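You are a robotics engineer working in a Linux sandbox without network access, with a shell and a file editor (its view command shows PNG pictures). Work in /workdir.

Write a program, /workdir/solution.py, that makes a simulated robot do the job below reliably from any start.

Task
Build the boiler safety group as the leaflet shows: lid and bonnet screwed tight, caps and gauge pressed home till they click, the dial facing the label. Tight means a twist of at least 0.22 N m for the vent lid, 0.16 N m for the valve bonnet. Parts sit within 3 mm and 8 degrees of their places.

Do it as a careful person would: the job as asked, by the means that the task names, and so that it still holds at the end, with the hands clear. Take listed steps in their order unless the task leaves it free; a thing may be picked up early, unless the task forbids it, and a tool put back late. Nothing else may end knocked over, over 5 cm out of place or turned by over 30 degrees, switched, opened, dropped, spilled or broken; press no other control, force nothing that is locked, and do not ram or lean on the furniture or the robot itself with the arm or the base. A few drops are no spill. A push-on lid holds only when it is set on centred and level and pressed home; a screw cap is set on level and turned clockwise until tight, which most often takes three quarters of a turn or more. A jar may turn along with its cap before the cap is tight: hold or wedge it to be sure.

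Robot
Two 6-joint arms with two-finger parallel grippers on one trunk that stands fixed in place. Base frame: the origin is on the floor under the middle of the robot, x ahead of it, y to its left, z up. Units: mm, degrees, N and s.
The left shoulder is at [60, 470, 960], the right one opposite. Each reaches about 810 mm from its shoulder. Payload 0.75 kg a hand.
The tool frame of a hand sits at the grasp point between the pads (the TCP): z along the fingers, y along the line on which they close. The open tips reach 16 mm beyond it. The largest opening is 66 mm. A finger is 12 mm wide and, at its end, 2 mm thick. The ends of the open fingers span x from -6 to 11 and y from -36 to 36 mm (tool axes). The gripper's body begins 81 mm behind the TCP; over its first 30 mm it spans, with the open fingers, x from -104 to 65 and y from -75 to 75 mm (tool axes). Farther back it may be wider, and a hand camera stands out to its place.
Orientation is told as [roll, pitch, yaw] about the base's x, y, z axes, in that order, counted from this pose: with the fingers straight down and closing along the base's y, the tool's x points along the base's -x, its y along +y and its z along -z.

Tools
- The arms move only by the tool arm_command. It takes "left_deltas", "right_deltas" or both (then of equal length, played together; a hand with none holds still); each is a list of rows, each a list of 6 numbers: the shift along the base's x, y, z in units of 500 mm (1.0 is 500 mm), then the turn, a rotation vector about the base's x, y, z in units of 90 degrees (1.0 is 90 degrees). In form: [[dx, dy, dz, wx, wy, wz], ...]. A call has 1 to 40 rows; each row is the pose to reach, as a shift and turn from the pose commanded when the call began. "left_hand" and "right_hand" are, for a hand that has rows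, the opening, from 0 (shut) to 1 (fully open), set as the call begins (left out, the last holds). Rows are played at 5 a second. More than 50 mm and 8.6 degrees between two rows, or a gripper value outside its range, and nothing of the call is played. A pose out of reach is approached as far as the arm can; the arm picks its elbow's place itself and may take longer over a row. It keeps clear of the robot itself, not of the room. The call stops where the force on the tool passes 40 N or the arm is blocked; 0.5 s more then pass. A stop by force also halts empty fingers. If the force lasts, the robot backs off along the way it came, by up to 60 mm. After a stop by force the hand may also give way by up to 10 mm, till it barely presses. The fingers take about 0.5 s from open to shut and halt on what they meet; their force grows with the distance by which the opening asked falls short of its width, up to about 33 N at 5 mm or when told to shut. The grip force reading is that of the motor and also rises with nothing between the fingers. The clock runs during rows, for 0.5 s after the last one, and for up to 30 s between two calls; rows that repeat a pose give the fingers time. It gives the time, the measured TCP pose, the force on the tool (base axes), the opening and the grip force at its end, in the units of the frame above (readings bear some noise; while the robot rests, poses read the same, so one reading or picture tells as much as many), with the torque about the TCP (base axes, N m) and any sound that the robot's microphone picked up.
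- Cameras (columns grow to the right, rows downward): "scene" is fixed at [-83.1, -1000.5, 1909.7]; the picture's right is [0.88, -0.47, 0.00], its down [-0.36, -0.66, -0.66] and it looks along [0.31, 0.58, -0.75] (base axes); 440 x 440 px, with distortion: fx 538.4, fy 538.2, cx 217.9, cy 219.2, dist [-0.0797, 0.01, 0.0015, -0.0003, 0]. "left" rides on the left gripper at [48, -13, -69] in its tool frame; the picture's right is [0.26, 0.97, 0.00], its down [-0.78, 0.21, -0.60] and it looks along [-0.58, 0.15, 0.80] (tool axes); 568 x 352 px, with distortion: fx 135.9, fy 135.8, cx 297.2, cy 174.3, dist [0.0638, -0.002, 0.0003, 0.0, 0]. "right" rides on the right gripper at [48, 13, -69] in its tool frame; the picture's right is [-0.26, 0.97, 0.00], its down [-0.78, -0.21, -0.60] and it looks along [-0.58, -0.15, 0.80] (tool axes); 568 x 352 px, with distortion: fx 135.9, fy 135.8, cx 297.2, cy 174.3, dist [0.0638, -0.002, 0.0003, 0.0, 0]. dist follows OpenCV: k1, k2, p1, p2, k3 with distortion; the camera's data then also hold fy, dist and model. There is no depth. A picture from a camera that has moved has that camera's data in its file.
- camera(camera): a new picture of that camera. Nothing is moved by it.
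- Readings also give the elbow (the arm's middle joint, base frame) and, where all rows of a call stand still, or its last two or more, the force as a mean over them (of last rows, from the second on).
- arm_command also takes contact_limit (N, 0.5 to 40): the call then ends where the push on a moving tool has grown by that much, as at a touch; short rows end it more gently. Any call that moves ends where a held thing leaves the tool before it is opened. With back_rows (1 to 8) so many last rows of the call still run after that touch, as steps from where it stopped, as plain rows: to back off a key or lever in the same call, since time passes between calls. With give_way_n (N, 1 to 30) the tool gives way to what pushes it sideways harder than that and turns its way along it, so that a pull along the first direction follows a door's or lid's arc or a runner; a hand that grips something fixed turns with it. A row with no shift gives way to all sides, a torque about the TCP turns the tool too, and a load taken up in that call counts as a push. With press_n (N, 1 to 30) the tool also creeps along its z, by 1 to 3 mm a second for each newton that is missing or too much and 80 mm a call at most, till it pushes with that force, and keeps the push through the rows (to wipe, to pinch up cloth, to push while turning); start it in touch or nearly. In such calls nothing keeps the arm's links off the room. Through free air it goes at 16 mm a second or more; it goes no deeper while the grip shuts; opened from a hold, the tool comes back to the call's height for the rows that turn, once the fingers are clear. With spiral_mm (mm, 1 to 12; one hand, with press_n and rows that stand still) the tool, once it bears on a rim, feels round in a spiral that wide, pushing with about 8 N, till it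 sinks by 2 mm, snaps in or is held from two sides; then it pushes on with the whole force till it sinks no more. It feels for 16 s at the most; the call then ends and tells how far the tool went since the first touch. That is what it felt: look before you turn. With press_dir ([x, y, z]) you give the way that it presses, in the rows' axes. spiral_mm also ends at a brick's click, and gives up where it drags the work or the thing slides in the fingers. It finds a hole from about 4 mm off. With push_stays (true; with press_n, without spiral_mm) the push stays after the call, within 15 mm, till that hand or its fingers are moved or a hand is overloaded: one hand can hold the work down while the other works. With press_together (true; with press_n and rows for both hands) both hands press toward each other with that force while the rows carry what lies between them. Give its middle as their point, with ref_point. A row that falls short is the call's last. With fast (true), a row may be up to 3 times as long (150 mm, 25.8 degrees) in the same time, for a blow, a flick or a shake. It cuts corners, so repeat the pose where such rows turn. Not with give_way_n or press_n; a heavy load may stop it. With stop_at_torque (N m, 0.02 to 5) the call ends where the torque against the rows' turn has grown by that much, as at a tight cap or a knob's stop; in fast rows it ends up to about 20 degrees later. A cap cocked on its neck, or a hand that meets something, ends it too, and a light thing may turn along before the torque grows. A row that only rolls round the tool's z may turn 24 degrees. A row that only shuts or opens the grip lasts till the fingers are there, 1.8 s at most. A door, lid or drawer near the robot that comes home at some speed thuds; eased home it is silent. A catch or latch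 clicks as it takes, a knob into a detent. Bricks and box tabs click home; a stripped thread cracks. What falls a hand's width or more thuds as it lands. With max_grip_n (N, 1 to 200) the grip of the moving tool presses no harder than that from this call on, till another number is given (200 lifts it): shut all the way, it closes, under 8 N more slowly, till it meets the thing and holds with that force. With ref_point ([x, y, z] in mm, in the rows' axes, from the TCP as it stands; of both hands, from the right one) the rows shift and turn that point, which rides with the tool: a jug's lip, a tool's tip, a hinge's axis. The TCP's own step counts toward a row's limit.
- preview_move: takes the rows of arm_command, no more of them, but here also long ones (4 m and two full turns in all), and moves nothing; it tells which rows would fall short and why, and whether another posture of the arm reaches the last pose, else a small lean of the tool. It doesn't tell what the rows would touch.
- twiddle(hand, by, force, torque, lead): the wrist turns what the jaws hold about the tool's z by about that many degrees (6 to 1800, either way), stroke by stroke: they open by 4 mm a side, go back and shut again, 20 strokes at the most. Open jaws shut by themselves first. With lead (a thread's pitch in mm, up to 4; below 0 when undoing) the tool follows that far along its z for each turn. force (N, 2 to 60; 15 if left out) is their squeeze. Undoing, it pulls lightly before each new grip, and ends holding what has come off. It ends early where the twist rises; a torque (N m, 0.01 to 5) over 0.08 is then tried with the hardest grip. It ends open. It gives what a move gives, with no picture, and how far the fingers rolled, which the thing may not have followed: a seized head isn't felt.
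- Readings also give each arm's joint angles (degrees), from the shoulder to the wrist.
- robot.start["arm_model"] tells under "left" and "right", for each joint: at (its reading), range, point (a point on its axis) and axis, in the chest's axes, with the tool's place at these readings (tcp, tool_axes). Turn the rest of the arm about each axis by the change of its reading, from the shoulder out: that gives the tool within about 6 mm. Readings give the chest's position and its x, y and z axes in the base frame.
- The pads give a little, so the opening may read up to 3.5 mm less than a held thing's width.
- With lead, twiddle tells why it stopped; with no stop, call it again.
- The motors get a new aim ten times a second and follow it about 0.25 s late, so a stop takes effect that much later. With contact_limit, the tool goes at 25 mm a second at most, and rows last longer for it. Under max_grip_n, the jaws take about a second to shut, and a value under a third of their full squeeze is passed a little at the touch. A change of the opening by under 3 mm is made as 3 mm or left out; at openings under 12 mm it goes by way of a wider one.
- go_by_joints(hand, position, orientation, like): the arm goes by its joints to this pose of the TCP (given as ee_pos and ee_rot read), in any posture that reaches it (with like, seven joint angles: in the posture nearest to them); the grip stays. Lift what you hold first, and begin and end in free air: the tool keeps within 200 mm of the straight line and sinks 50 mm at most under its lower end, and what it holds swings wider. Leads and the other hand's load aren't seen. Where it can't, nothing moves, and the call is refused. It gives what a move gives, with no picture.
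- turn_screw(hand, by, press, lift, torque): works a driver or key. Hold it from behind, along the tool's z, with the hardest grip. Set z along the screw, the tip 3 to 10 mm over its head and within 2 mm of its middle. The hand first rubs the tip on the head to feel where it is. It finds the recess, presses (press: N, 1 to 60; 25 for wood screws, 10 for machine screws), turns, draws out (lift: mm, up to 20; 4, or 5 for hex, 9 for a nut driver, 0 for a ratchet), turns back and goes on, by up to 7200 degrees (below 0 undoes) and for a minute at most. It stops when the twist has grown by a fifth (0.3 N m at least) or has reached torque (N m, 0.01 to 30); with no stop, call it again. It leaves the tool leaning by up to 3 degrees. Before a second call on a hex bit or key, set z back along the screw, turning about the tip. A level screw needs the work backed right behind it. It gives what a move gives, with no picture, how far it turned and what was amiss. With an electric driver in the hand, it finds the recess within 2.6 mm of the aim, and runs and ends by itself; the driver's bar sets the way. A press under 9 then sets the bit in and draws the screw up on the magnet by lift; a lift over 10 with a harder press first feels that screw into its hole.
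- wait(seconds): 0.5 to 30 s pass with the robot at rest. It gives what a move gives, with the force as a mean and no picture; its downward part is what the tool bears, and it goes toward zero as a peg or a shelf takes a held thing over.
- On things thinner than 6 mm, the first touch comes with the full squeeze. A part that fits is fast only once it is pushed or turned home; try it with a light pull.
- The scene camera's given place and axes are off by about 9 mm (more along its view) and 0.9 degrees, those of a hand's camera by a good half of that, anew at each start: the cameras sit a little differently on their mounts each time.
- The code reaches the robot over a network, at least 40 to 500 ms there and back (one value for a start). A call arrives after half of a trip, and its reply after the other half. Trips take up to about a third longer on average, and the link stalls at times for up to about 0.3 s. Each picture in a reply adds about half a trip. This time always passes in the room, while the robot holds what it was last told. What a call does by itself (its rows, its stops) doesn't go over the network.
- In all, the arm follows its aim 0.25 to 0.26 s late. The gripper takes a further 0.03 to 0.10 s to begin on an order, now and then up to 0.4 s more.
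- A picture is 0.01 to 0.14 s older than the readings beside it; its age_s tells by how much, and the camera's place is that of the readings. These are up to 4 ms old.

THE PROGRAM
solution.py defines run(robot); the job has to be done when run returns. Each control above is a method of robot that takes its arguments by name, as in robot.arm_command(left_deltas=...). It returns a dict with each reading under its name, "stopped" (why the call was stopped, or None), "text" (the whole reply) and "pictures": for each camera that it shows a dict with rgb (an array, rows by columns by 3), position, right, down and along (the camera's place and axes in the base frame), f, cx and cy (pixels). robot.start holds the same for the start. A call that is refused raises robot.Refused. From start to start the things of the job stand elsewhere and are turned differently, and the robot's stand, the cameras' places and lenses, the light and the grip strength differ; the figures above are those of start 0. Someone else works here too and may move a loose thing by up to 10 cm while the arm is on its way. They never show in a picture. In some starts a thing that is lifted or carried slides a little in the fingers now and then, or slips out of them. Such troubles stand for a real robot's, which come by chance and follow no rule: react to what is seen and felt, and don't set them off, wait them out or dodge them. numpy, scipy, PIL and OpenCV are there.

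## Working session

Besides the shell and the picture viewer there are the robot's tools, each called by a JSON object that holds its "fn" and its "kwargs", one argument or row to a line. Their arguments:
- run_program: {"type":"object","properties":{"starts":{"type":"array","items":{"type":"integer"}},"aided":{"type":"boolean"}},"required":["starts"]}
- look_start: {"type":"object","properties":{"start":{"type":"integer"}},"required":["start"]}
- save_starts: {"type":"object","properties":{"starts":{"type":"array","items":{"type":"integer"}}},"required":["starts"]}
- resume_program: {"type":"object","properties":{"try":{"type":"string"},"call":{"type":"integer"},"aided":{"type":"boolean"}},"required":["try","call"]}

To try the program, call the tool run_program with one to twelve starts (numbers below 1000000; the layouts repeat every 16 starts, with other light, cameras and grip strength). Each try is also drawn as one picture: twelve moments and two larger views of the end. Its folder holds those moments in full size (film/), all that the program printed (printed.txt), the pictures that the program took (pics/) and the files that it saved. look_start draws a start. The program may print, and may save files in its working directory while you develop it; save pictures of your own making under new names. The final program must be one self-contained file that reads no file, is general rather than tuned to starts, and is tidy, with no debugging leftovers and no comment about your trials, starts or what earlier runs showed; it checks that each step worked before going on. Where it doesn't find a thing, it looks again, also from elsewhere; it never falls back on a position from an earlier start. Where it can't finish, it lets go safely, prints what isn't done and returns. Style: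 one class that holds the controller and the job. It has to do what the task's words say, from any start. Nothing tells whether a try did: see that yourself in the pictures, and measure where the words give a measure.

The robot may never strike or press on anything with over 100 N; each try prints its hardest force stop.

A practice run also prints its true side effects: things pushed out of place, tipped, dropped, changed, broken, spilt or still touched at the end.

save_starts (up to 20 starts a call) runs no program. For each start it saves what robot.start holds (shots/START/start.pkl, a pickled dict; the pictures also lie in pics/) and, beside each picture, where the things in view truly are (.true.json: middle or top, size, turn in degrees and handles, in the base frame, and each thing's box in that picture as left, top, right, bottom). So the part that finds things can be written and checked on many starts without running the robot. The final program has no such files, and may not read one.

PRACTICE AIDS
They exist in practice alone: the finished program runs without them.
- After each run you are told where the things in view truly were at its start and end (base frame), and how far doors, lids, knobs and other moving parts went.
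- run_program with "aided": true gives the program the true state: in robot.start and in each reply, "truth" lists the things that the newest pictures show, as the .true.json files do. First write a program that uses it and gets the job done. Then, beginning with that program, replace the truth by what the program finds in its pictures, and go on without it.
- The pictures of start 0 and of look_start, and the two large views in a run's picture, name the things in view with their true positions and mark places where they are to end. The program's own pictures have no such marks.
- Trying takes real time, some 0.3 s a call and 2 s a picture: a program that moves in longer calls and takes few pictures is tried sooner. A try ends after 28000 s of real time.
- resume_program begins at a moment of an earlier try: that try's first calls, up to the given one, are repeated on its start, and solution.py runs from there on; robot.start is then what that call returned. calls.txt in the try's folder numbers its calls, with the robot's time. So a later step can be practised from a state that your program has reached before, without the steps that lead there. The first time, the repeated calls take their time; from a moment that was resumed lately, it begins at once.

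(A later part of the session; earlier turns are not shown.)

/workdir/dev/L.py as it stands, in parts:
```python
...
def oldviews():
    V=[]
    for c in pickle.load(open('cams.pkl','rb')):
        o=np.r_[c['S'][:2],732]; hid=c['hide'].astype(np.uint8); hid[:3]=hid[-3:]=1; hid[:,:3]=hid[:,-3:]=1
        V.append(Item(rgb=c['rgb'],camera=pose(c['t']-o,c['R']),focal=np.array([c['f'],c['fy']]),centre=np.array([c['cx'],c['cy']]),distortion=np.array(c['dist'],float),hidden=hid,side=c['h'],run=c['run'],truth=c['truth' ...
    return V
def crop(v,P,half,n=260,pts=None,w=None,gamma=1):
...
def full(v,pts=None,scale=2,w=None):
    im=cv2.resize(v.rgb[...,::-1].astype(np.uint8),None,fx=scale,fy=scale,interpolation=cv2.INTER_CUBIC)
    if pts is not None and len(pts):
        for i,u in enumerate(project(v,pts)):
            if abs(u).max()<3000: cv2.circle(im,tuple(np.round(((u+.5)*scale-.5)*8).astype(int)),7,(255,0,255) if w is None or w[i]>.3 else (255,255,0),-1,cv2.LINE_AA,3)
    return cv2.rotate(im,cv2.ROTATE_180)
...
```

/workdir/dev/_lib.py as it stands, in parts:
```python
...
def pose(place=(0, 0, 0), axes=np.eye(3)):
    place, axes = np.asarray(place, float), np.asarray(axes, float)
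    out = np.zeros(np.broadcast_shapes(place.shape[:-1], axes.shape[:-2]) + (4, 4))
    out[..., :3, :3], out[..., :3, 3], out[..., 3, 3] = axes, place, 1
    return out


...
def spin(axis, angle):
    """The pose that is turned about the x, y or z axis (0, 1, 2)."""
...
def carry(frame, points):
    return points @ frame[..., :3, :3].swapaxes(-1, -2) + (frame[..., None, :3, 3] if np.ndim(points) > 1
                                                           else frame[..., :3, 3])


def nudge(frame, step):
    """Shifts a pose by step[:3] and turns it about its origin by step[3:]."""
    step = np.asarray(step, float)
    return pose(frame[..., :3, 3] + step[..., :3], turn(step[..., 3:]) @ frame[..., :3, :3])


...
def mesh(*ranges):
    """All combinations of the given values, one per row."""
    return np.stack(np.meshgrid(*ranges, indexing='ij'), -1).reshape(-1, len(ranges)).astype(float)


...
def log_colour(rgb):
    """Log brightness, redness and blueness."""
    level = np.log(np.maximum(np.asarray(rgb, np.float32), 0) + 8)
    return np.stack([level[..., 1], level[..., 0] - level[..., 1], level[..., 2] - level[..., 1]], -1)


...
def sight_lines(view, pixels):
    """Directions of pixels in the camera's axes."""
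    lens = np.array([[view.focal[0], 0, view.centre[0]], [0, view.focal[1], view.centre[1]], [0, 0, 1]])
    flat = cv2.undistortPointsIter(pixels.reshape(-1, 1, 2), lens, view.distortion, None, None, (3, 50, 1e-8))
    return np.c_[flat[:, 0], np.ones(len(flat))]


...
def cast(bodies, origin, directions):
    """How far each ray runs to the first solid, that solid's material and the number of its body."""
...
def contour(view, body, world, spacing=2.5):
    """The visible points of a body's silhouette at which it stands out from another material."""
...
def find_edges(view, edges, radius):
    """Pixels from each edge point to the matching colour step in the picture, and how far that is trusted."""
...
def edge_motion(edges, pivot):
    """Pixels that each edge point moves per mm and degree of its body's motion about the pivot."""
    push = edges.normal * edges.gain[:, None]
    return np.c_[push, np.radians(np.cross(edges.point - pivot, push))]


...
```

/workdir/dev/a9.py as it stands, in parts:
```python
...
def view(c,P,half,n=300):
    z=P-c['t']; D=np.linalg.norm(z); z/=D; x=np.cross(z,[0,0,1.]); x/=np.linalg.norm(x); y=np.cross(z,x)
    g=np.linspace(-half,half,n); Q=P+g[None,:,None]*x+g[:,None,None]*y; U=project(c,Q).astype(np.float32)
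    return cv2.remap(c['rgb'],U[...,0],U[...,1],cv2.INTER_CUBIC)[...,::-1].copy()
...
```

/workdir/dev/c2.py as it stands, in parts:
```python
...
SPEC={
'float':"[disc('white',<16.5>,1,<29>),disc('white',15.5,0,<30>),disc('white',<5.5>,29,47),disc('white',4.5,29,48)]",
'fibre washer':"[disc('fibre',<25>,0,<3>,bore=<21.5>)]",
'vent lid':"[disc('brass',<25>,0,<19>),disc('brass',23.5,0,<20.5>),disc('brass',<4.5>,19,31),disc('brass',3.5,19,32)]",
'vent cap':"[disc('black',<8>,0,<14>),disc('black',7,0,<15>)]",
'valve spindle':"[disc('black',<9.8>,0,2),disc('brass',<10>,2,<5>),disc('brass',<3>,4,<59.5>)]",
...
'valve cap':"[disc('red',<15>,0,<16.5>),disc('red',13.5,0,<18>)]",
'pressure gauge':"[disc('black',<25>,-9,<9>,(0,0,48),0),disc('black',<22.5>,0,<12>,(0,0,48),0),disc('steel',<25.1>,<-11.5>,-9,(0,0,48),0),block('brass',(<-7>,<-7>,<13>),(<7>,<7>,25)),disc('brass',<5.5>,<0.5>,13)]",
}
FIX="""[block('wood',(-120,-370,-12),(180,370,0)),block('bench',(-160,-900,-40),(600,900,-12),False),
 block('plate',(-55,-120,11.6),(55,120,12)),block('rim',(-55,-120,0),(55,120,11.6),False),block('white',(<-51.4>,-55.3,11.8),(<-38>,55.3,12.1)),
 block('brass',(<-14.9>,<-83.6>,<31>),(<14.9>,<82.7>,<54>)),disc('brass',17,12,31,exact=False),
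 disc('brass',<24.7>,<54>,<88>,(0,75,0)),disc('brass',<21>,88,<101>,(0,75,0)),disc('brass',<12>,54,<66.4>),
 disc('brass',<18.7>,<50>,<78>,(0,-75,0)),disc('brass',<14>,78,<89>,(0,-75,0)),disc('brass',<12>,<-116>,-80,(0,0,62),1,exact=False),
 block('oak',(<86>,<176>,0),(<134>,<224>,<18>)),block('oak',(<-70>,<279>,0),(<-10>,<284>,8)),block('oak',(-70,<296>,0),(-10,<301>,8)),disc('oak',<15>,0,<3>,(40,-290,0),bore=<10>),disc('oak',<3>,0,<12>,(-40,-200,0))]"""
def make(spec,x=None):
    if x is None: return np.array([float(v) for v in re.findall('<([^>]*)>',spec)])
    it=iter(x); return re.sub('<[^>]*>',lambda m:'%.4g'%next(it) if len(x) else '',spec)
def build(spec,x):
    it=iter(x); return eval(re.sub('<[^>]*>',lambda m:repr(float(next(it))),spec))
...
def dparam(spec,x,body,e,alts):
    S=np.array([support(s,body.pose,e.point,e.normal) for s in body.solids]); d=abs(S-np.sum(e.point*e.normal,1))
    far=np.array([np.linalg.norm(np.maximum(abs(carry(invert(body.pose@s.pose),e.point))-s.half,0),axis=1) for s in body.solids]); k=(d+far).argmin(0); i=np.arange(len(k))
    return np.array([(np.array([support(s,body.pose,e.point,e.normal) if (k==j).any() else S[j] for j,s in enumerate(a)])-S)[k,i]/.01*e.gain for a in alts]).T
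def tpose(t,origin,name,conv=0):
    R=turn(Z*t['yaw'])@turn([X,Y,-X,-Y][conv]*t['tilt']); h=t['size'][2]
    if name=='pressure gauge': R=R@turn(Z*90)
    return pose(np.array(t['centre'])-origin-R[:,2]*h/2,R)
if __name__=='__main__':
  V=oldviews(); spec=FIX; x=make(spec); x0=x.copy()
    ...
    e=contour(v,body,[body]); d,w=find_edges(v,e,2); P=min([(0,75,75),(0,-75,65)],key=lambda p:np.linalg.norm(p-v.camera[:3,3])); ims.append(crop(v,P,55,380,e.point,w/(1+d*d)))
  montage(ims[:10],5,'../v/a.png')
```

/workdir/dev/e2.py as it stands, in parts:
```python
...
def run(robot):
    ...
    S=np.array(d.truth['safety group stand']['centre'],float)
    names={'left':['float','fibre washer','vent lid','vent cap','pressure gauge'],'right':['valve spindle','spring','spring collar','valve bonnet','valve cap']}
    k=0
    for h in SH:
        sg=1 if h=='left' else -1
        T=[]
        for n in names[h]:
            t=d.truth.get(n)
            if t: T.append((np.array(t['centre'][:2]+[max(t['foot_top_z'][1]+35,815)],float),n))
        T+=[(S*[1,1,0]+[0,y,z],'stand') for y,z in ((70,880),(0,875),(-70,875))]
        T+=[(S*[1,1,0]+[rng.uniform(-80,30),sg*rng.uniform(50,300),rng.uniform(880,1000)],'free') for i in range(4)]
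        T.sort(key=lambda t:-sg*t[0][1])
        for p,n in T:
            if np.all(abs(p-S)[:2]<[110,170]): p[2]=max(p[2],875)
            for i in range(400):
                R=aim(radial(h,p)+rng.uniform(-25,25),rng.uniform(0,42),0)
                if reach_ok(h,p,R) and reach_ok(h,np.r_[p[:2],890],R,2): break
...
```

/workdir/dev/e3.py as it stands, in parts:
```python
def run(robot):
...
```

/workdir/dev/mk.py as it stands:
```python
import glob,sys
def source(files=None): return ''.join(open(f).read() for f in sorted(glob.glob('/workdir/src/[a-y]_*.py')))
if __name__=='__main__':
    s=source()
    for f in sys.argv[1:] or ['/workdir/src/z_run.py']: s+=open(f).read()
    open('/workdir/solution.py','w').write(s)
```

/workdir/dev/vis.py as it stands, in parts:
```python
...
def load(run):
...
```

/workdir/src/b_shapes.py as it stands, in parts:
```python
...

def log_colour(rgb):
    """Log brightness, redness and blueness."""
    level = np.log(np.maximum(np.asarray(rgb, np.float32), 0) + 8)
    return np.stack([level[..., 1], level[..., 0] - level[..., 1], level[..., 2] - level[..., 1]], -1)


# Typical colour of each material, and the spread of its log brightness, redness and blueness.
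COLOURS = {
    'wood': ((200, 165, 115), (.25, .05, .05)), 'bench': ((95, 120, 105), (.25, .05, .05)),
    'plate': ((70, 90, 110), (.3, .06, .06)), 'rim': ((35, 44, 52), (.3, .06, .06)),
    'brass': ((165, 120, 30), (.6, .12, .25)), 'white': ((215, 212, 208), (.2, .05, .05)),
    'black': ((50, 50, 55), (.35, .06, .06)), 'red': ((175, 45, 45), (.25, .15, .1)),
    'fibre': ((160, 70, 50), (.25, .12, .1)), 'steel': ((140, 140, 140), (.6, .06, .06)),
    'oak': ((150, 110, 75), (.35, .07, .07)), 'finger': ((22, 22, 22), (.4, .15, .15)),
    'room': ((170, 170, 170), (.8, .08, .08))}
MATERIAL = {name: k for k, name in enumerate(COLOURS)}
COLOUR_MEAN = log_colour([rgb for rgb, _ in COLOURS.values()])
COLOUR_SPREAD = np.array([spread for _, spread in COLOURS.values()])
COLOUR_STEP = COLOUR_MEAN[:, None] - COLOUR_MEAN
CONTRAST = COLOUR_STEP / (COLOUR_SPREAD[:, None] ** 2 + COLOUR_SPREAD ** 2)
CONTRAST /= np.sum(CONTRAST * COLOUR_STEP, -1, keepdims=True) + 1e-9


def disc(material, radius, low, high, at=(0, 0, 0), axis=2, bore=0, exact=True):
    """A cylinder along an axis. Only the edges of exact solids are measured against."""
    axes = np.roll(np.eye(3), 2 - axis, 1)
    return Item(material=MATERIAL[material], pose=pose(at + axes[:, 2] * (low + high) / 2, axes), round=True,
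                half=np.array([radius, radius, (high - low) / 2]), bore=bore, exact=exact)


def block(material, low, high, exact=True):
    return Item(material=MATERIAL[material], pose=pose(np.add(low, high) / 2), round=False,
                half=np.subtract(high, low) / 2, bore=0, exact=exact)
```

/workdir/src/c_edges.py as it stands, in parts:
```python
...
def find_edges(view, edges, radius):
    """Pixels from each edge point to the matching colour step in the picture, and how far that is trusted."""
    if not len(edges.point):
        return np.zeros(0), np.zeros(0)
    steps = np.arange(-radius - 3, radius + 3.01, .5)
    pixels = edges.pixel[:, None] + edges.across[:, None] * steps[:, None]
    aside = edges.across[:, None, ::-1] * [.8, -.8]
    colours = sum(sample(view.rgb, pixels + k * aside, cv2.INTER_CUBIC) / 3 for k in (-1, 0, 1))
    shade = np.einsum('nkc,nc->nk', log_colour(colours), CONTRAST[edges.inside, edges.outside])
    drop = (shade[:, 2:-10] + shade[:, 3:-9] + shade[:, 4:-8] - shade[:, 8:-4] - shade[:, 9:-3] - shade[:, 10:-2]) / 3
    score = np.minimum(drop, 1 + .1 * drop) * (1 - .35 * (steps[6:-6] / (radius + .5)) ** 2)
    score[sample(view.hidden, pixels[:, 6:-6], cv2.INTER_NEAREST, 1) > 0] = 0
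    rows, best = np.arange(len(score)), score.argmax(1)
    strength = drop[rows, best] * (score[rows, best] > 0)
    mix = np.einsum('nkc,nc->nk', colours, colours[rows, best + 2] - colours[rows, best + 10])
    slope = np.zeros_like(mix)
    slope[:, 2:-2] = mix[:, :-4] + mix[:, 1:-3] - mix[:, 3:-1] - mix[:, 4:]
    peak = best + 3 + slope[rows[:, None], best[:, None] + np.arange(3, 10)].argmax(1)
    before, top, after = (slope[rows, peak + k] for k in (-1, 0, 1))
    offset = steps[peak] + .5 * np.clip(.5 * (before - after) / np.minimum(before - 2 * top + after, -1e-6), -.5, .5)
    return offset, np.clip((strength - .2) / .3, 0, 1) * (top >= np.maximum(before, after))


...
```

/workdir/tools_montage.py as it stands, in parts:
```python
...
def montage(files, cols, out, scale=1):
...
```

View /workdir/v/a.png

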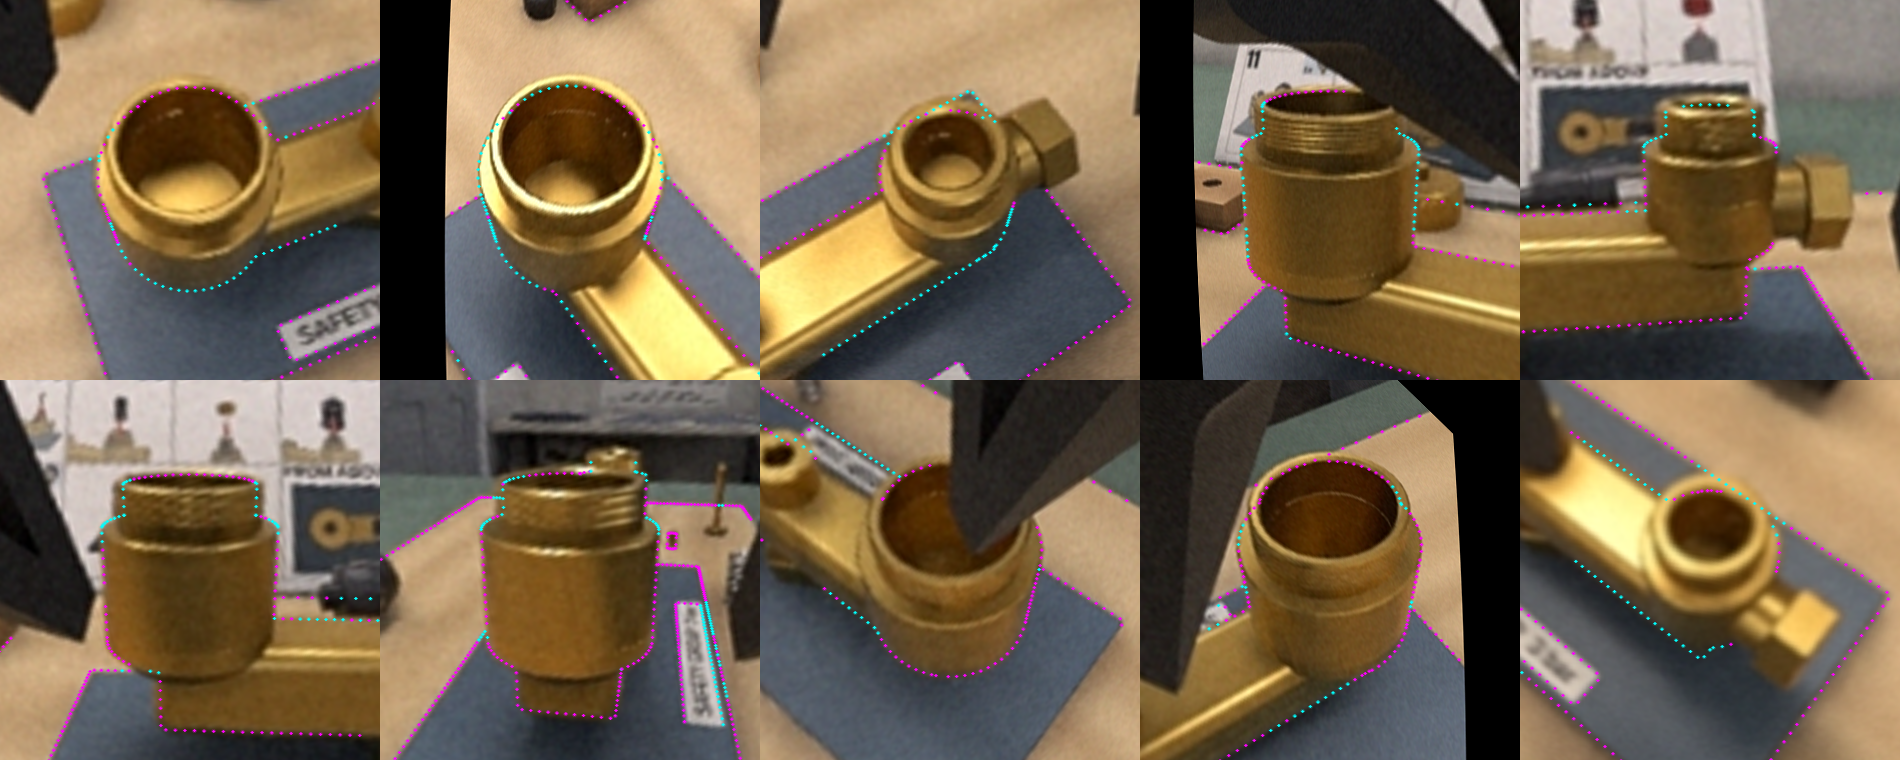

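```bash
cd /workdir/dev; cat > c3.py <<'E'
from c2 import *
V,xf=pickle.load(open('V.pkl','rb')); fixed=Item(pose=np.eye(4),solids=build(FIX,xf))
runs=sorted({v.run for v in V}); PX={n:make(s) for n,s in SPEC.items()}; POSE={}
try: PX,POSE=pickle.load(open('P.pkl','rb')); PX={n:(PX[n] if len(PX[n])==len(make(s)) else make(s)) for n,s in SPEC.items()}
except Exception: pass
def key(v,n): t=v.truth[n]; return (v.run,n,tuple(np.round(np.array(t['centre'])/2.5)))
def world(v): return [fixed]+[Item(pose=POSE[key(v,n)],solids=SOL[n],name=n) for n in SPEC if key(v,n) in POSE]
SOL={n:build(SPEC[n],PX[n]) for n in SPEC}
def near(v,T): return np.linalg.norm(v.camera[:3,3]-T[:3,3])<260
if __name__=='__main__':
  G={}
  for v in V:
    for n in SPEC:
        if n in v.truth: G.setdefault(key(v,n),[]).append(v)
  for k,vs in G.items():
    if k in POSE: continue
    n=k[1]; t=vs[0].truth[n]; best=None
    for conv in range(4 if t['tilt'] else 1):
      for extra in ((0,90,180,270) if n=='pressure gauge' else (0,)):
        T=tpose(t,vs[0].origin,n,conv)@spin(2,extra); b=Item(pose=T,solids=SOL[n]); s=0
        for v in vs:
            if near(v,T): e=contour(v,b,[b,fixed]); d,w=find_edges(v,e,3); s+=np.sum(w/(1+d*d))-.3*len(d)
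        if best is None or s>best[0]: best=(s,T,conv,extra)
    POSE[k]=best[1]
    if t['tilt'] or n=='pressure gauge': print(k[0][-3:],n,t['tilt'],t['yaw'],t['foot_top_z'],round(best[0]),best[2:])
  ims=[]
  for n,spec in SPEC.items():
    x=PX[n]; x0=make(spec)
    for r in (3,2,2,2):
        SOL[n]=build(spec,x); alts=[build(spec,x+.01*d) for d in np.eye(len(x))]; H=np.eye(len(x))*.5; b=.5*(x0-x); st=[]; cand=[]
        for k,vs in G.items():
            if k[1]!=n: continue
            body=Item(pose=POSE[k],solids=SOL[n]); A=np.zeros((6+len(x),)*2); g=np.zeros(6+len(x)); ss=np.zeros(3); t=vs[0].truth[n]
            for v in vs:
                if not near(v,body.pose): continue
                e=contour(v,body,world(v),2); d,w=find_edges(v,e,r)
                if len(d)<5: continue
                w=w/(1+(d/max(.7,r*.5))**2)**2; J=np.c_[edge_motion(e,body.pose[:3,3]),dparam(spec,x,body,e,alts)]; A+=J.T@(J*w[:,None]); g+=J.T@(w*d); ss+=[np.sum(w*d*d),w.sum(),len(w)]; cand.append((len(w),v,body,e,w))
            pri=np.array([.05,.05,.05,.01,.01,.01]); 
            if t['tilt']==0 and n!='pressure gauge':
                z=t['foot_top_z'][0]-732; pri=np.array([.05,.05,100,100,100,1]); g[2]+=100*(z-body.pose[2,3])
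            A[:6,:6]+=np.diag(pri); Ai=np.linalg.inv(A[:6,:6]); H+=A[6:,6:]-A[6:,:6]@Ai@A[:6,6:]; b+=g[6:]-A[6:,:6]@Ai@g[:6]; st.append((k,Ai,A[:6,6:],g[:6],ss))
        dx=np.linalg.solve(H,b); x=x+dx
        for k,Ai,B,g,ss in st: POSE[k]=nudge(POSE[k],Ai@(g-B@dx))
    PX[n]=x; ss=sum(s[-1] for s in st); print(n,make(spec,x),np.sqrt(ss[0]/ss[1]).round(2),(ss[1]/ss[2]).round(2))
    cand.sort(key=lambda c:-c[0]); h=dict(zip(SPEC,(48,3,32,15,60,34,9,52,18,73)))[n]
    ims+=[crop(v,carry(b.pose,Z*h/2),max(h*.7,33 if 'lid' in n or 'wash' in n else 20),230,e.point,w) for _,v,b,e,w in cand[:8:2]]
  pickle.dump((PX,POSE),open('P.pkl','wb')); montage(ims,8,'../v/a.png')
E
rm -f P.pkl; time python c3.py
```

```text
t10 valve bonnet 90 179.0 [730.0, 768.0] -36 (1, 0)
t10 pressure gauge 90 68.0 [732.0, 755.0] -43 (0, 0)
t12 valve bonnet 93 48.0 [730.0, 771.0] 0 (0, 0)
t12 pressure gauge 90 26.0 [732.0, 755.0] 28 (0, 0)
t12 valve bonnet 93 117.0 [728.0, 773.0] -27 (0, 0)
t14 float 90 -3.0 [717.0, 756.0] -1 (2, 0)
t14 vent cap 90 171.0 [718.0, 737.0] -6 (2, 0)
t14 valve bonnet 93 83.0 [730.0, 771.0] -18 (1, 0)
t14 valve cap 33 18.0 [718.0, 753.0] 11 (1, 0)
t14 pressure gauge 90 85.0 [732.0, 755.0] 24 (0, 0)
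t15 valve spindle 106 -37.0 [703.0, 742.0] -18 (0, 0)
t15 valve bonnet 93 152.0 [730.0, 771.0] -36 (1, 0)
t15 pressure gauge 90 -28.0 [732.0, 755.0] -2 (0, 0)
rt2 valve bonnet 93 -126.0 [730.0, 771.0] -11 (1, 0)
rt2 pressure gauge 90 -178.0 [732.0, 755.0] 27 (0, 0)
rt8 float 90 2.0 [713.0, 760.0] 12 (2, 0)
rt8 valve bonnet 93 15.0 [713.0, 762.0] -18 (0, 0)
rt8 pressure gauge 0 165.0 [732.0, 805.0] -10 (0, 0)
rt3 valve bonnet 93 93.0 [730.0, 771.0] -9 (1, 0)
rt3 pressure gauge 90 113.0 [732.0, 755.0] 0 (0, 0)
float [disc('white',16.91,1,27.3),disc('white',15.5,0,29.12),disc('white',5.817,29,47),disc('white',4.5,29,48)] 0.35 0.54
fibre washer [disc('fibre',25.1,0,2.297,bore=21.18)] 0.37 0.66
vent lid [disc('brass',25.24,0,20.75),disc('brass',23.5,0,22.58),disc('brass',4.5,19,31),disc('brass',3.5,19,32)] 0.33 0.51
vent cap [disc('black',8.241,0,12.99),disc('black',7,0,14.54)] 0.3 0.41
valve spindle [disc('black',9.8,0,2),disc('brass',10.14,2,4.715),disc('brass',2.897,4,59.48)] 0.25 0.55
spring [disc('steel',6.973,2.781,32.33)] 0.53 0.33
spring collar [disc('brass',9.31,0,9.3)] 0.33 0.35
valve bonnet [disc('black',18.48,0,13.41),disc('black',17.56,13,41.61),disc('black',7.647,40,52.49)] 0.33 0.25
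valve cap [disc('red',15.24,0,16.13),disc('red',13.5,0,17.78)] 0.35 0.5
pressure gauge [disc('black',24.7,-9,8.874,(0,0,48),0),disc('black',22.3,0,11.4,(0,0,48),0),disc('steel',24.88,-13.18,-9,(0,0,48),0),block('brass',(-6.108,-6.281,13.31),(6.047,6.296,25)),disc('brass',4.913,0.7208,13)] 0.26 0.45
real	0m6.510s
user	0m5.844s
sys	0m0.855s
```

View /workdir/v/a.png

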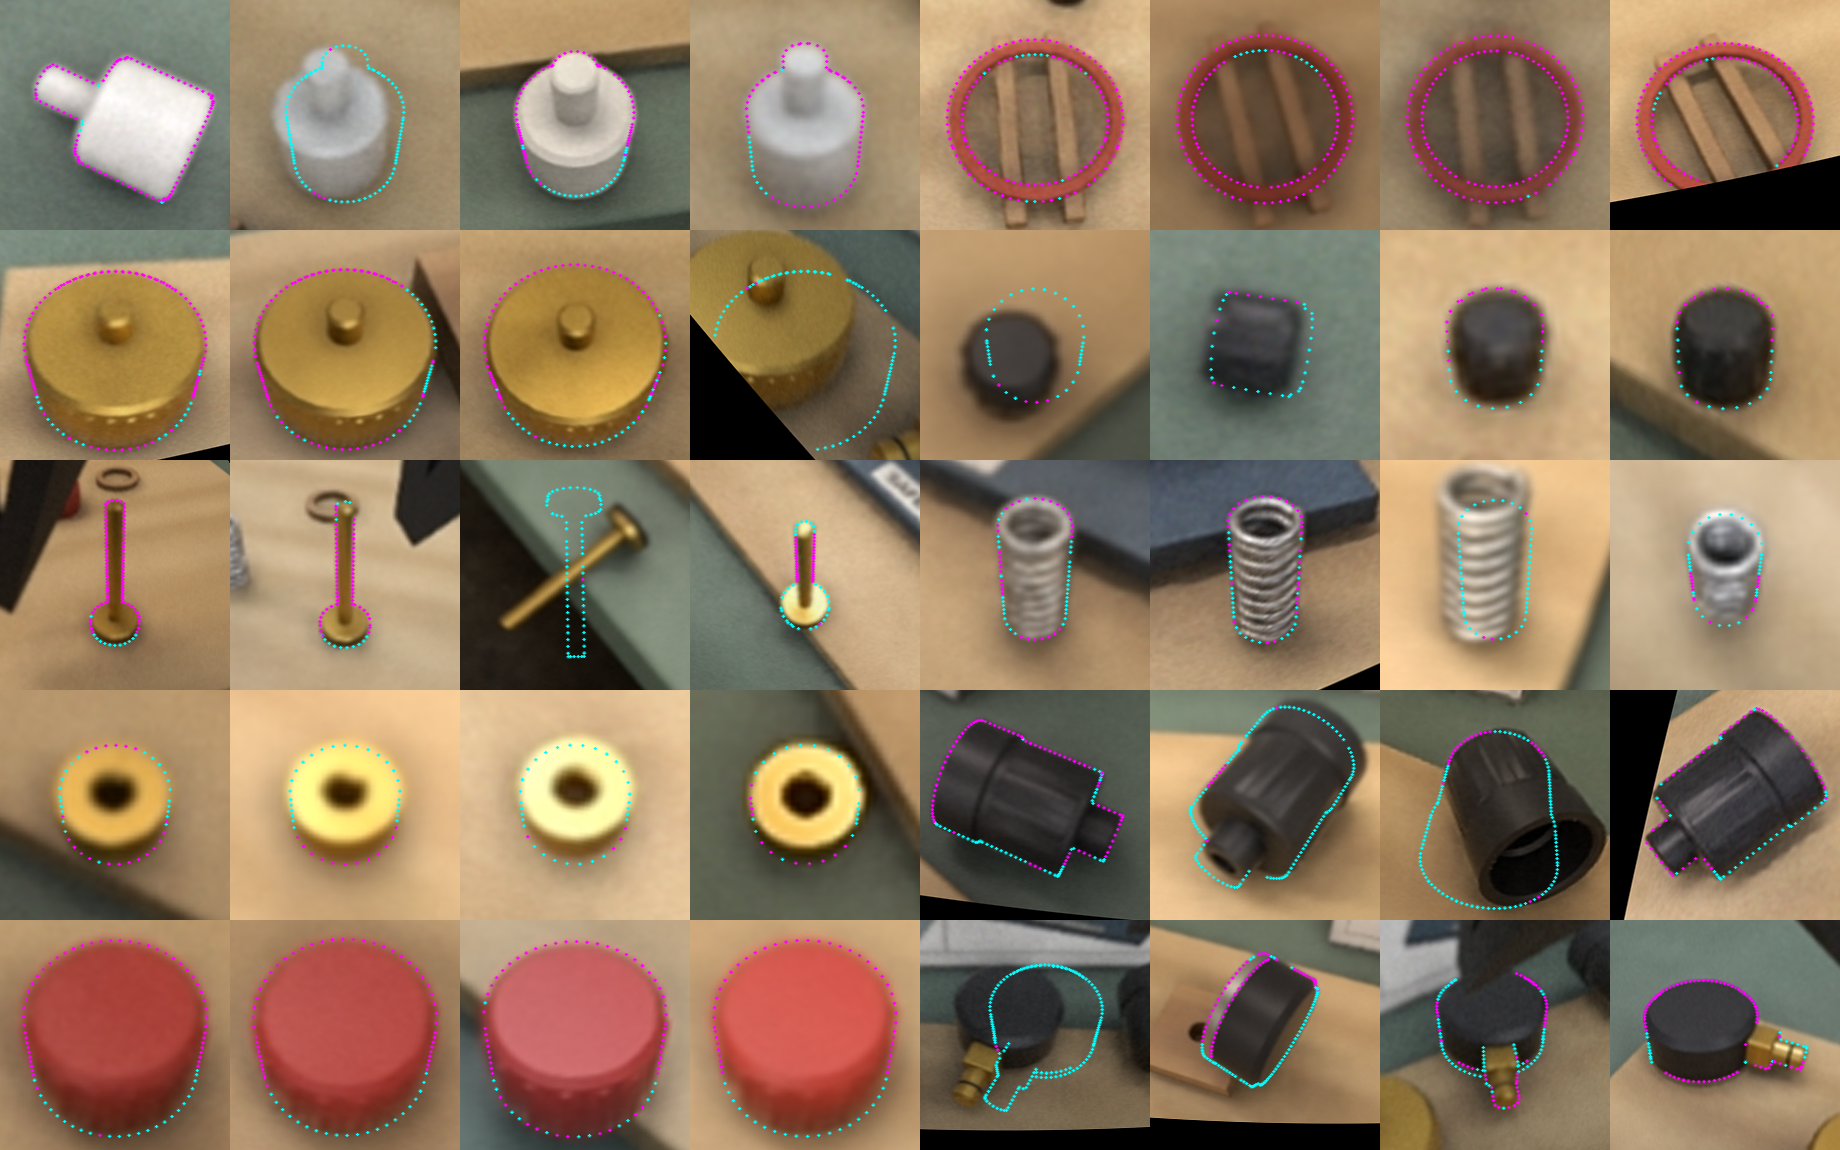

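```bash
cd /workdir/dev; cat > c4.py <<'E'
from c3 import *
pix=mesh(np.arange(0,352),np.arange(0,568))[:,::-1].copy(); D=sight_lines(V[0],pix).reshape(352,568,3)[::2,::2].reshape(-1,3)
S={n:[] for n in MATERIAL}; refs=[]; rng=np.random.default_rng(0)
for v in V:
    W=world(v); ok=[True]
    e=contour(v,fixed,W); d,w=find_edges(v,e,2)
    if w.sum()<120: continue
    for b in W[1:]:
        e=contour(v,b,W,2); d,w=find_edges(v,e,2); ok.append(len(d)>8 and np.mean(w/(1+d*d))>.25)
    out=[cast(W,v.camera[:3,3],x@v.camera[:3,:3].T) for x in np.array_split(D,10)]; r,m,b=[np.concatenate(c).reshape(176,284) for c in zip(*out)]
    P=v.camera[:3,3]+(D@v.camera[:3,:3].T).reshape(176,284,3)*np.minimum(r,1e4)[...,None]
    good=(cv2.dilate(m.astype(np.uint8),np.ones((3,3)))==cv2.erode(m.astype(np.uint8),np.ones((3,3))))&(cv2.dilate(v.hidden,np.ones((9,9)))[::2,::2]==0)&np.array(ok)[b]&(P[...,0]<195)&(abs(P[...,1])<420)
    rgb=cv2.GaussianBlur(v.rgb.astype(np.float32),(0,0),.7)[::2,::2]; F=log_colour(rgb); k=good&(m==MATERIAL['wood'])&(P[...,2]>-.1)
    if k.sum()<300: continue
    ref=np.median(F[k],0); refs.append((v.run[-3:],v.side,np.median(rgb[k],0),ref))
    for n,i in MATERIAL.items():
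        for part in (0,1):
            k=np.flatnonzero(good&(m==i)&((b>0)==part)); k=rng.permutation(k)[:300]; S[n].append(np.c_[(F-ref).reshape(-1,3)[k],np.full(len(k),part),rgb.reshape(-1,3)[k].max(1)])
S={n:np.vstack(s) for n,s in S.items()}; pickle.dump(S,open('S.pkl','wb'))
for r in refs[::5]: print(r)
ims=[]
for a,b in ((1,2),(0,2),(0,1)):
    im=np.full((620,620,3),255,np.uint8); rg={0:(-2.2,.7),1:(-.7,1.4),2:(-1.8,.9)}
    cols=dict(wood=(120,190,230),bench=(60,160,60),plate=(200,120,40),rim=(120,60,0),brass=(0,170,200),white=(200,200,200),black=(0,0,0),red=(0,0,255),fibre=(60,60,160),steel=(200,0,200),oak=(0,70,120))
    for n in ['brass','oak','wood','bench','rim','plate','white','black','red','fibre','steel']:
        s=rng.permutation(S[n])[:2500]
        for p in s: cv2.circle(im,(int((p[a]-rg[a][0])/np.ptp(rg[a])*620),int(620-(p[b]-rg[b][0])/np.ptp(rg[b])*620)),1,cols[n],-1)
    for t in np.arange(-2,1.5,.5):
        cv2.putText(im,str(t),(int((t-rg[a][0])/np.ptp(rg[a])*620)-10,615),0,.4,0,1); cv2.putText(im,str(t),(2,int(620-(t-rg[b][0])/np.ptp(rg[b])*620)),0,.4,0,1)
    ims.append(im)
montage(ims,3,'../v/a.png')
for n,s in S.items():
    if len(s): print(n,len(s),np.percentile(s[:,:3],[3,50,97],axis=0).T.ravel())
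E
time python c4.py
```

```text
('t10', 'left', array([160.26, 140.26, 110.34], dtype=float32), array([ 5.  ,  0.13, -0.23], dtype=float32))
('t10', 'left', array([149.49, 130.49, 101.19], dtype=float32), array([ 4.93,  0.13, -0.24], dtype=float32))
('t10', 'right', array([184.82, 158.52, 122.19], dtype=float32), array([ 5.12,  0.14, -0.24], dtype=float32))
('t10', 'right', array([176.39, 150.99, 114.14], dtype=float32), array([ 5.07,  0.14, -0.26], dtype=float32))
('t10', 'right', array([164.53, 141.58, 106.94], dtype=float32), array([ 5.01,  0.14, -0.26], dtype=float32))
('t12', 'left', array([209.69, 174.03, 125.63], dtype=float32), array([ 5.2 ,  0.18, -0.31], dtype=float32))
('t12', 'left', array([190.67, 158.72, 113.62], dtype=float32), array([ 5.12,  0.18, -0.31], dtype=float32))
('t12', 'right', array([190.58, 151.87, 103.55], dtype=float32), array([ 5.07,  0.22, -0.36], dtype=float32))
('t12', 'right', array([193.86, 152.66, 100.89], dtype=float32), array([ 5.08,  0.23, -0.39], dtype=float32))
('t14', 'left', array([216.16, 183.5 , 142.23], dtype=float32), array([ 5.25,  0.15, -0.24], dtype=float32))
('t14', 'left', array([188.97, 163.19, 127.31], dtype=float32), array([ 5.14,  0.15, -0.24], dtype=float32))
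('t14', 'right', array([212.99, 179.7 , 136.78], dtype=float32), array([ 5.23,  0.16, -0.26], dtype=float32))
('t14', 'right', array([194.38, 162.33, 120.33], dtype=float32), array([ 5.14,  0.17, -0.28], dtype=float32))
('t15', 'left', array([179.92, 151.26, 112.94], dtype=float32), array([ 5.07,  0.16, -0.27], dtype=float32))
('t15', 'left', array([188.84, 160.02, 121.33], dtype=float32), array([ 5.12,  0.16, -0.26], dtype=float32))
('t15', 'right', array([247.78, 204.05, 148.6 ], dtype=float32), array([ 5.36,  0.19, -0.3 ], dtype=float32))
('t15', 'right', array([210.76, 172.86, 123.53], dtype=float32), array([ 5.2 ,  0.19, -0.31], dtype=float32))
('rt2', 'left', array([171.3 , 145.65, 112.16], dtype=float32), array([ 5.03,  0.16, -0.24], dtype=float32))
('rt2', 'left', array([182.54, 155.13, 120.7 ], dtype=float32), array([ 5.09,  0.15, -0.24], dtype=float32))
('rt2', 'right', array([185.85, 163.87, 131.91], dtype=float32), array([ 5.15,  0.12, -0.21], dtype=float32))
('rt2', 'right', array([208.98, 183.69, 147.4 ], dtype=float32), array([ 5.26,  0.12, -0.21], dtype=float32))
('rt8', 'left', array([200.09, 160.43, 113.5 ], dtype=float32), array([ 5.13,  0.21, -0.32], dtype=float32))
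('rt8', 'left', array([183.71, 147.5 , 104.11], dtype=float32), array([ 5.05,  0.21, -0.33], dtype=float32))
('rt8', 'right', array([171.89, 139.51, 100.28], dtype=float32), array([ 4.99,  0.2 , -0.3 ], dtype=float32))
('rt8', 'right', array([180.63, 146.35, 106.49], dtype=float32), array([ 5.04,  0.2 , -0.3 ], dtype=float32))
('rt3', 'left', array([208.33, 173.06, 131.24], dtype=float32), array([ 5.2 ,  0.17, -0.25], dtype=float32))
('rt3', 'left', array([203.51, 169.49, 128.4 ], dtype=float32), array([ 5.18,  0.17, -0.26], dtype=float32))
('rt3', 'right', array([211.69, 171.63, 121.91], dtype=float32), array([ 5.19,  0.2 , -0.32], dtype=float32))
('rt3', 'right', array([191.26, 155.07, 109.65], dtype=float32), array([ 5.09,  0.2 , -0.32], dtype=float32))
wood 42600 [-0.23 -0.    0.1  -0.02 -0.    0.02 -0.04  0.    0.04]
bench 38861 [-0.62 -0.35 -0.17 -0.29 -0.27 -0.24  0.14  0.17  0.2 ]
plate 38254 [-1.25 -0.6  -0.37 -0.31 -0.27 -0.22  0.33  0.37  0.41]
rim 3439 [-1.38 -1.14 -0.86 -0.2  -0.14 -0.04  0.09  0.22  0.3 ]
brass 45628 [-1.45 -0.57  0.22 -0.05  0.1   0.38 -1.07 -0.46 -0.15]
white 15783 [-0.41 -0.    0.32 -0.15 -0.13 -0.06  0.15  0.23  0.26]
black 11431 [-1.68 -0.99 -0.59 -0.16 -0.13  0.02  0.02  0.26  0.3 ]
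red 7264 [-1.6  -0.86 -0.46  0.48  0.73  0.84 -0.04  0.17  0.24]
fibre 498 [-0.88 -0.72 -0.64  0.5   0.56  0.61  0.05  0.09  0.12]
steel 3108 [-0.91 -0.34 -0.02 -0.15 -0.1  -0.05  0.12  0.2   0.26]
oak 12658 [-1.19 -0.26 -0.05  0.05  0.08  0.17 -0.2  -0.06  0.01]
real	0m43.344s
user	0m37.018s
sys	0m6.506s
```

View /workdir/v/a.png

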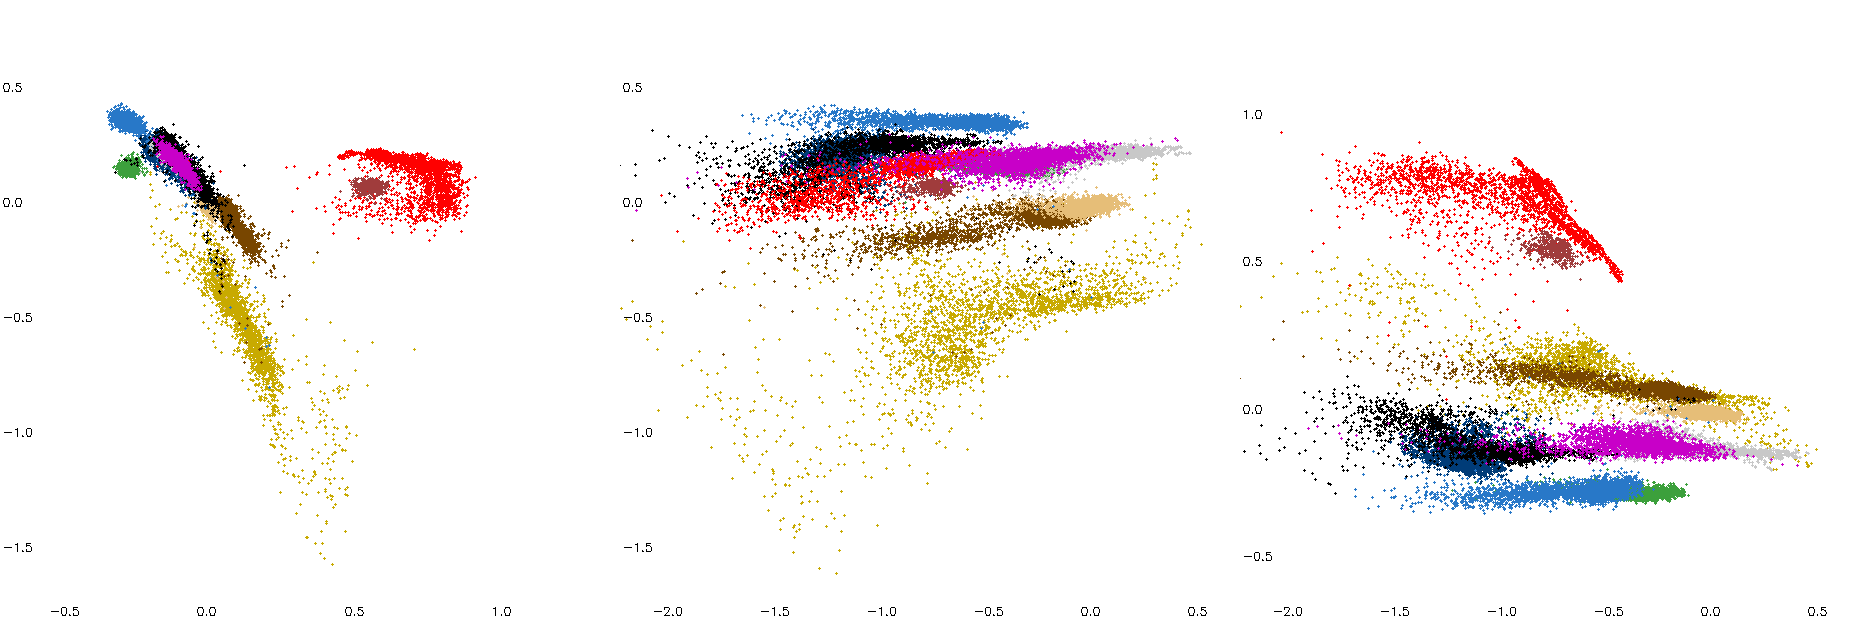

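```bash
cd /workdir/src; python - <<'E'
s=open('b_shapes.py').read()
a=s.index('def log_colour'); b=s.index('def disc(')
s=s[:a]+'''def log_colour(rgb):
    """Log brightness, a red-to-green and a blue-to-yellow balance."""
    red, green, blue = np.moveaxis(np.log(np.maximum(np.asarray(rgb, np.float32), 0) + 8), -1, 0)
    return np.stack([green, red - green + .55 * (blue - green), blue - green], -1)


def board_colour(tone, guess):
    """The board's log colour in a picture, which serves as its white balance."""
    tone = tone[::3, ::3].reshape(-1, 3)
    for width in (2.5, 1.8, 1.2, 1, 1):
        near = np.all(abs(tone - guess) < width * np.array([.3, .03, .06]), 1)
        guess = np.median(tone[near], 0) if near.sum() > 150 else guess
    return guess


# Log colour of each material against the board's, and its spread.
COLOURS = {
    'wood': ((-.08, 0, 0), (.16, .025, .035)), 'bench': ((-.37, -.175, .17), (.18, .025, .035)),
    'plate': ((-.65, -.065, .37), (.25, .025, .04)), 'rim': ((-1.14, -.02, .22), (.2, .04, .06)),
    'brass': ((-.3, -.15, -.36), (.7, .06, .16)), 'white': ((0, 0, .22), (.22, .025, .04)),
    'black': ((-1, .01, .2), (.28, .035, .08)), 'red': ((-.8, .68, .14), (.35, .16, .09)),
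    'fibre': ((-.65, .5, .08), (.2, .12, .06)), 'steel': ((-.35, .01, .19), (.3, .025, .045)),
    'oak': ((-.45, .05, -.09), (.3, .03, .06)), 'finger': ((-1.6, 0, .22), (.4, .07, .1)),
    'room': ((-.2, 0, .2), (.8, .08, .12))}
MATERIAL = {name: k for k, name in enumerate(COLOURS)}
COLOUR_MEAN, COLOUR_SPREAD = np.array(list(COLOURS.values())).swapaxes(0, 1)
COLOUR_STEP = COLOUR_MEAN[:, None] - COLOUR_MEAN
CONTRAST = COLOUR_STEP / (COLOUR_SPREAD[:, None] ** 2 + COLOUR_SPREAD ** 2)
CONTRAST /= np.sum(CONTRAST * COLOUR_STEP, -1, keepdims=True) + 1e-9


'''+s[b:]
open('b_shapes.py','w').write(s)
s=open('c_edges.py').read()
s=s.replace("""    shade = np.einsum('nkc,nc->nk', log_colour(colours), CONTRAST[edges.inside, edges.outside])
""","""    tone = log_colour(colours) - view.balance - COLOUR_MEAN[edges.outside, None]
    shade = np.clip(np.einsum('nkc,nc->nk', tone, CONTRAST[edges.inside, edges.outside]), -.1, 1)
""").replace("score = np.minimum(drop, 1 + .1 * drop) * (1","score = drop * (1")
open('c_edges.py','w').write(s)
E
cd ../dev; python - <<'E'
s=open('L.py').read()
s=s.replace("V.append(Item(rgb=c['rgb'],","V.append(Item(rgb=c['rgb'].astype(np.float32),balance=board_colour(log_colour(cv2.blur(c['rgb'],(3,3))),np.array([5.1,.01,-.29])),q=c['q'],")
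open('L.py','w').write(s)
E
time python c2.py; python - <<'E'
from L import *
for f in sorted(glob.glob('/workdir/shots/*/start.pkl'))[:20]:
    st=pickle.load(open(f,'rb')); print(f[15:-10],*[board_colour(log_colour(cv2.blur(st['pictures'][h]['rgb'],(3,3))),np.array([5.1,.01,-.29])) for h in ('left','right','scene') if h in st['pictures']])
E
```

```text
5 0.5422270645831865 0.7629766712686064
4 0.40432423907139586 0.7734397326851012
3 0.3327649512264294 0.7569655506263568
2 0.2663338199084353 0.7139853784038244
2 0.26132149789456727 0.7172091394752866
2 0.2597500402089781 0.7179746775109002
[block('wood',(-120,-370,-12),(180,370,0)),block('bench',(-160,-900,-40),(600,900,-12),False),
 block('plate',(-55,-120,11.6),(55,120,12)),block('rim',(-55,-120,0),(55,120,11.6),False),block('white',(-51.58,-55.3,11.8),(-38.14,55.3,12.1)),
 block('brass',(-14.95,-83.36,31.17),(14.93,82.68,54.15)),disc('brass',17,12,31,exact=False),
 disc('brass',24.72,54.34,88.37,(0,75,0)),disc('brass',20.75,88,99.98,(0,75,0)),disc('brass',11.74,54,72),
 disc('brass',18.73,50.21,78.17,(0,-75,0)),disc('brass',15.08,78,89.75,(0,-75,0)),disc('brass',12,-116,-80,(0,0,62),1,exact=False),
 block('oak',(86.5,176.4,0),(134.3,224.3,18.22)),block('oak',(-69.94,279.7,0),(-10.29,285.7,8)),block('oak',(-70,295.8,0),(-10,301.9,8)),disc('oak',14.8,0,2.311,(40,-290,0),bore=11.04),disc('oak',3.431,0,13.18,(-40,-200,0))]
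[0.01 0.01 0.02 0.04 0.03 0.03 0.05 0.05 0.01 0.05 0.05 0.02 0.04 0.03 0.05 0.01 0.08 0.05 0.02 0.03 0.73 0.73 0.03 0.03 0.06 0.04 0.05 0.04 0.05 0.05 0.05 0.04 0.05 0.03 0.06 0.04 0.01 0.06]
0 [ 5.17  0.01 -0.32] [ 5.43 -0.02 -0.27] [ 5.18 -0.01 -0.25]
1 [ 5.48 -0.05 -0.25] [ 5.36  0.01 -0.28] [ 5.27  0.04 -0.29]
10 [ 5.    0.   -0.22] [ 5.2   0.01 -0.23] [ 5.12  0.01 -0.24]
1008 [ 5.26 -0.01 -0.3 ] [ 5.48 -0.07 -0.26] [ 5.28 -0.01 -0.34]
11 [ 5.2  -0.   -0.24] [ 5.21 -0.01 -0.27] [ 5.14  0.   -0.27]
12 [ 5.31  0.   -0.3 ] [ 5.03  0.01 -0.13] [ 4.94  0.01 -0.34]
13 [ 5.17  0.04 -0.27] [ 5.09  0.03 -0.26] [ 5.04 -0.05 -0.2 ]
14 [ 5.24  0.02 -0.24] [ 5.32  0.   -0.25] [ 5.15  0.03 -0.3 ]
15 [ 5.35 -0.01 -0.26] [ 5.41 -0.01 -0.29] [ 5.18  0.01 -0.29]
16 [ 5.28 -0.04 -0.24] [ 5.28 -0.02 -0.26] [ 5.14  0.01 -0.28]
17 [ 5.29 -0.01 -0.34] [ 5.15  0.01 -0.31] [ 5.04 -0.01 -0.36]
2 [ 5.23  0.03 -0.22] [ 5.4   0.01 -0.19] [ 5.14  0.03 -0.2 ]
3 [ 5.16  0.03 -0.26] [ 5.19  0.03 -0.3 ] [ 5.09  0.02 -0.34]
31 [ 5.21  0.05 -0.26] [ 5.22  0.05 -0.29] [ 5.1   0.04 -0.3 ]
4 [ 5.11 -0.04 -0.31] [ 5.12 -0.02 -0.31] [ 5.02 -0.01 -0.36]
47 [ 5.16  0.01 -0.26] [ 5.37 -0.02 -0.2 ] [ 5.19  0.04 -0.28]
5 [ 5.04  0.06 -0.34] [ 5.35 -0.01 -0.27] [ 5.08  0.02 -0.27]
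5010 [ 5.22  0.03 -0.33] [ 5.31  0.01 -0.3 ] [ 5.06  0.05 -0.35]
6 [ 5.29 -0.02 -0.27] [ 5.34 -0.   -0.26] [ 5.3  -0.03 -0.28]
7 [ 5.25 -0.   -0.26] [ 5.2  -0.03 -0.25] [ 5.14 -0.01 -0.27]
real	0m23.026s
user	0m26.145s
sys	0m1.548s
```

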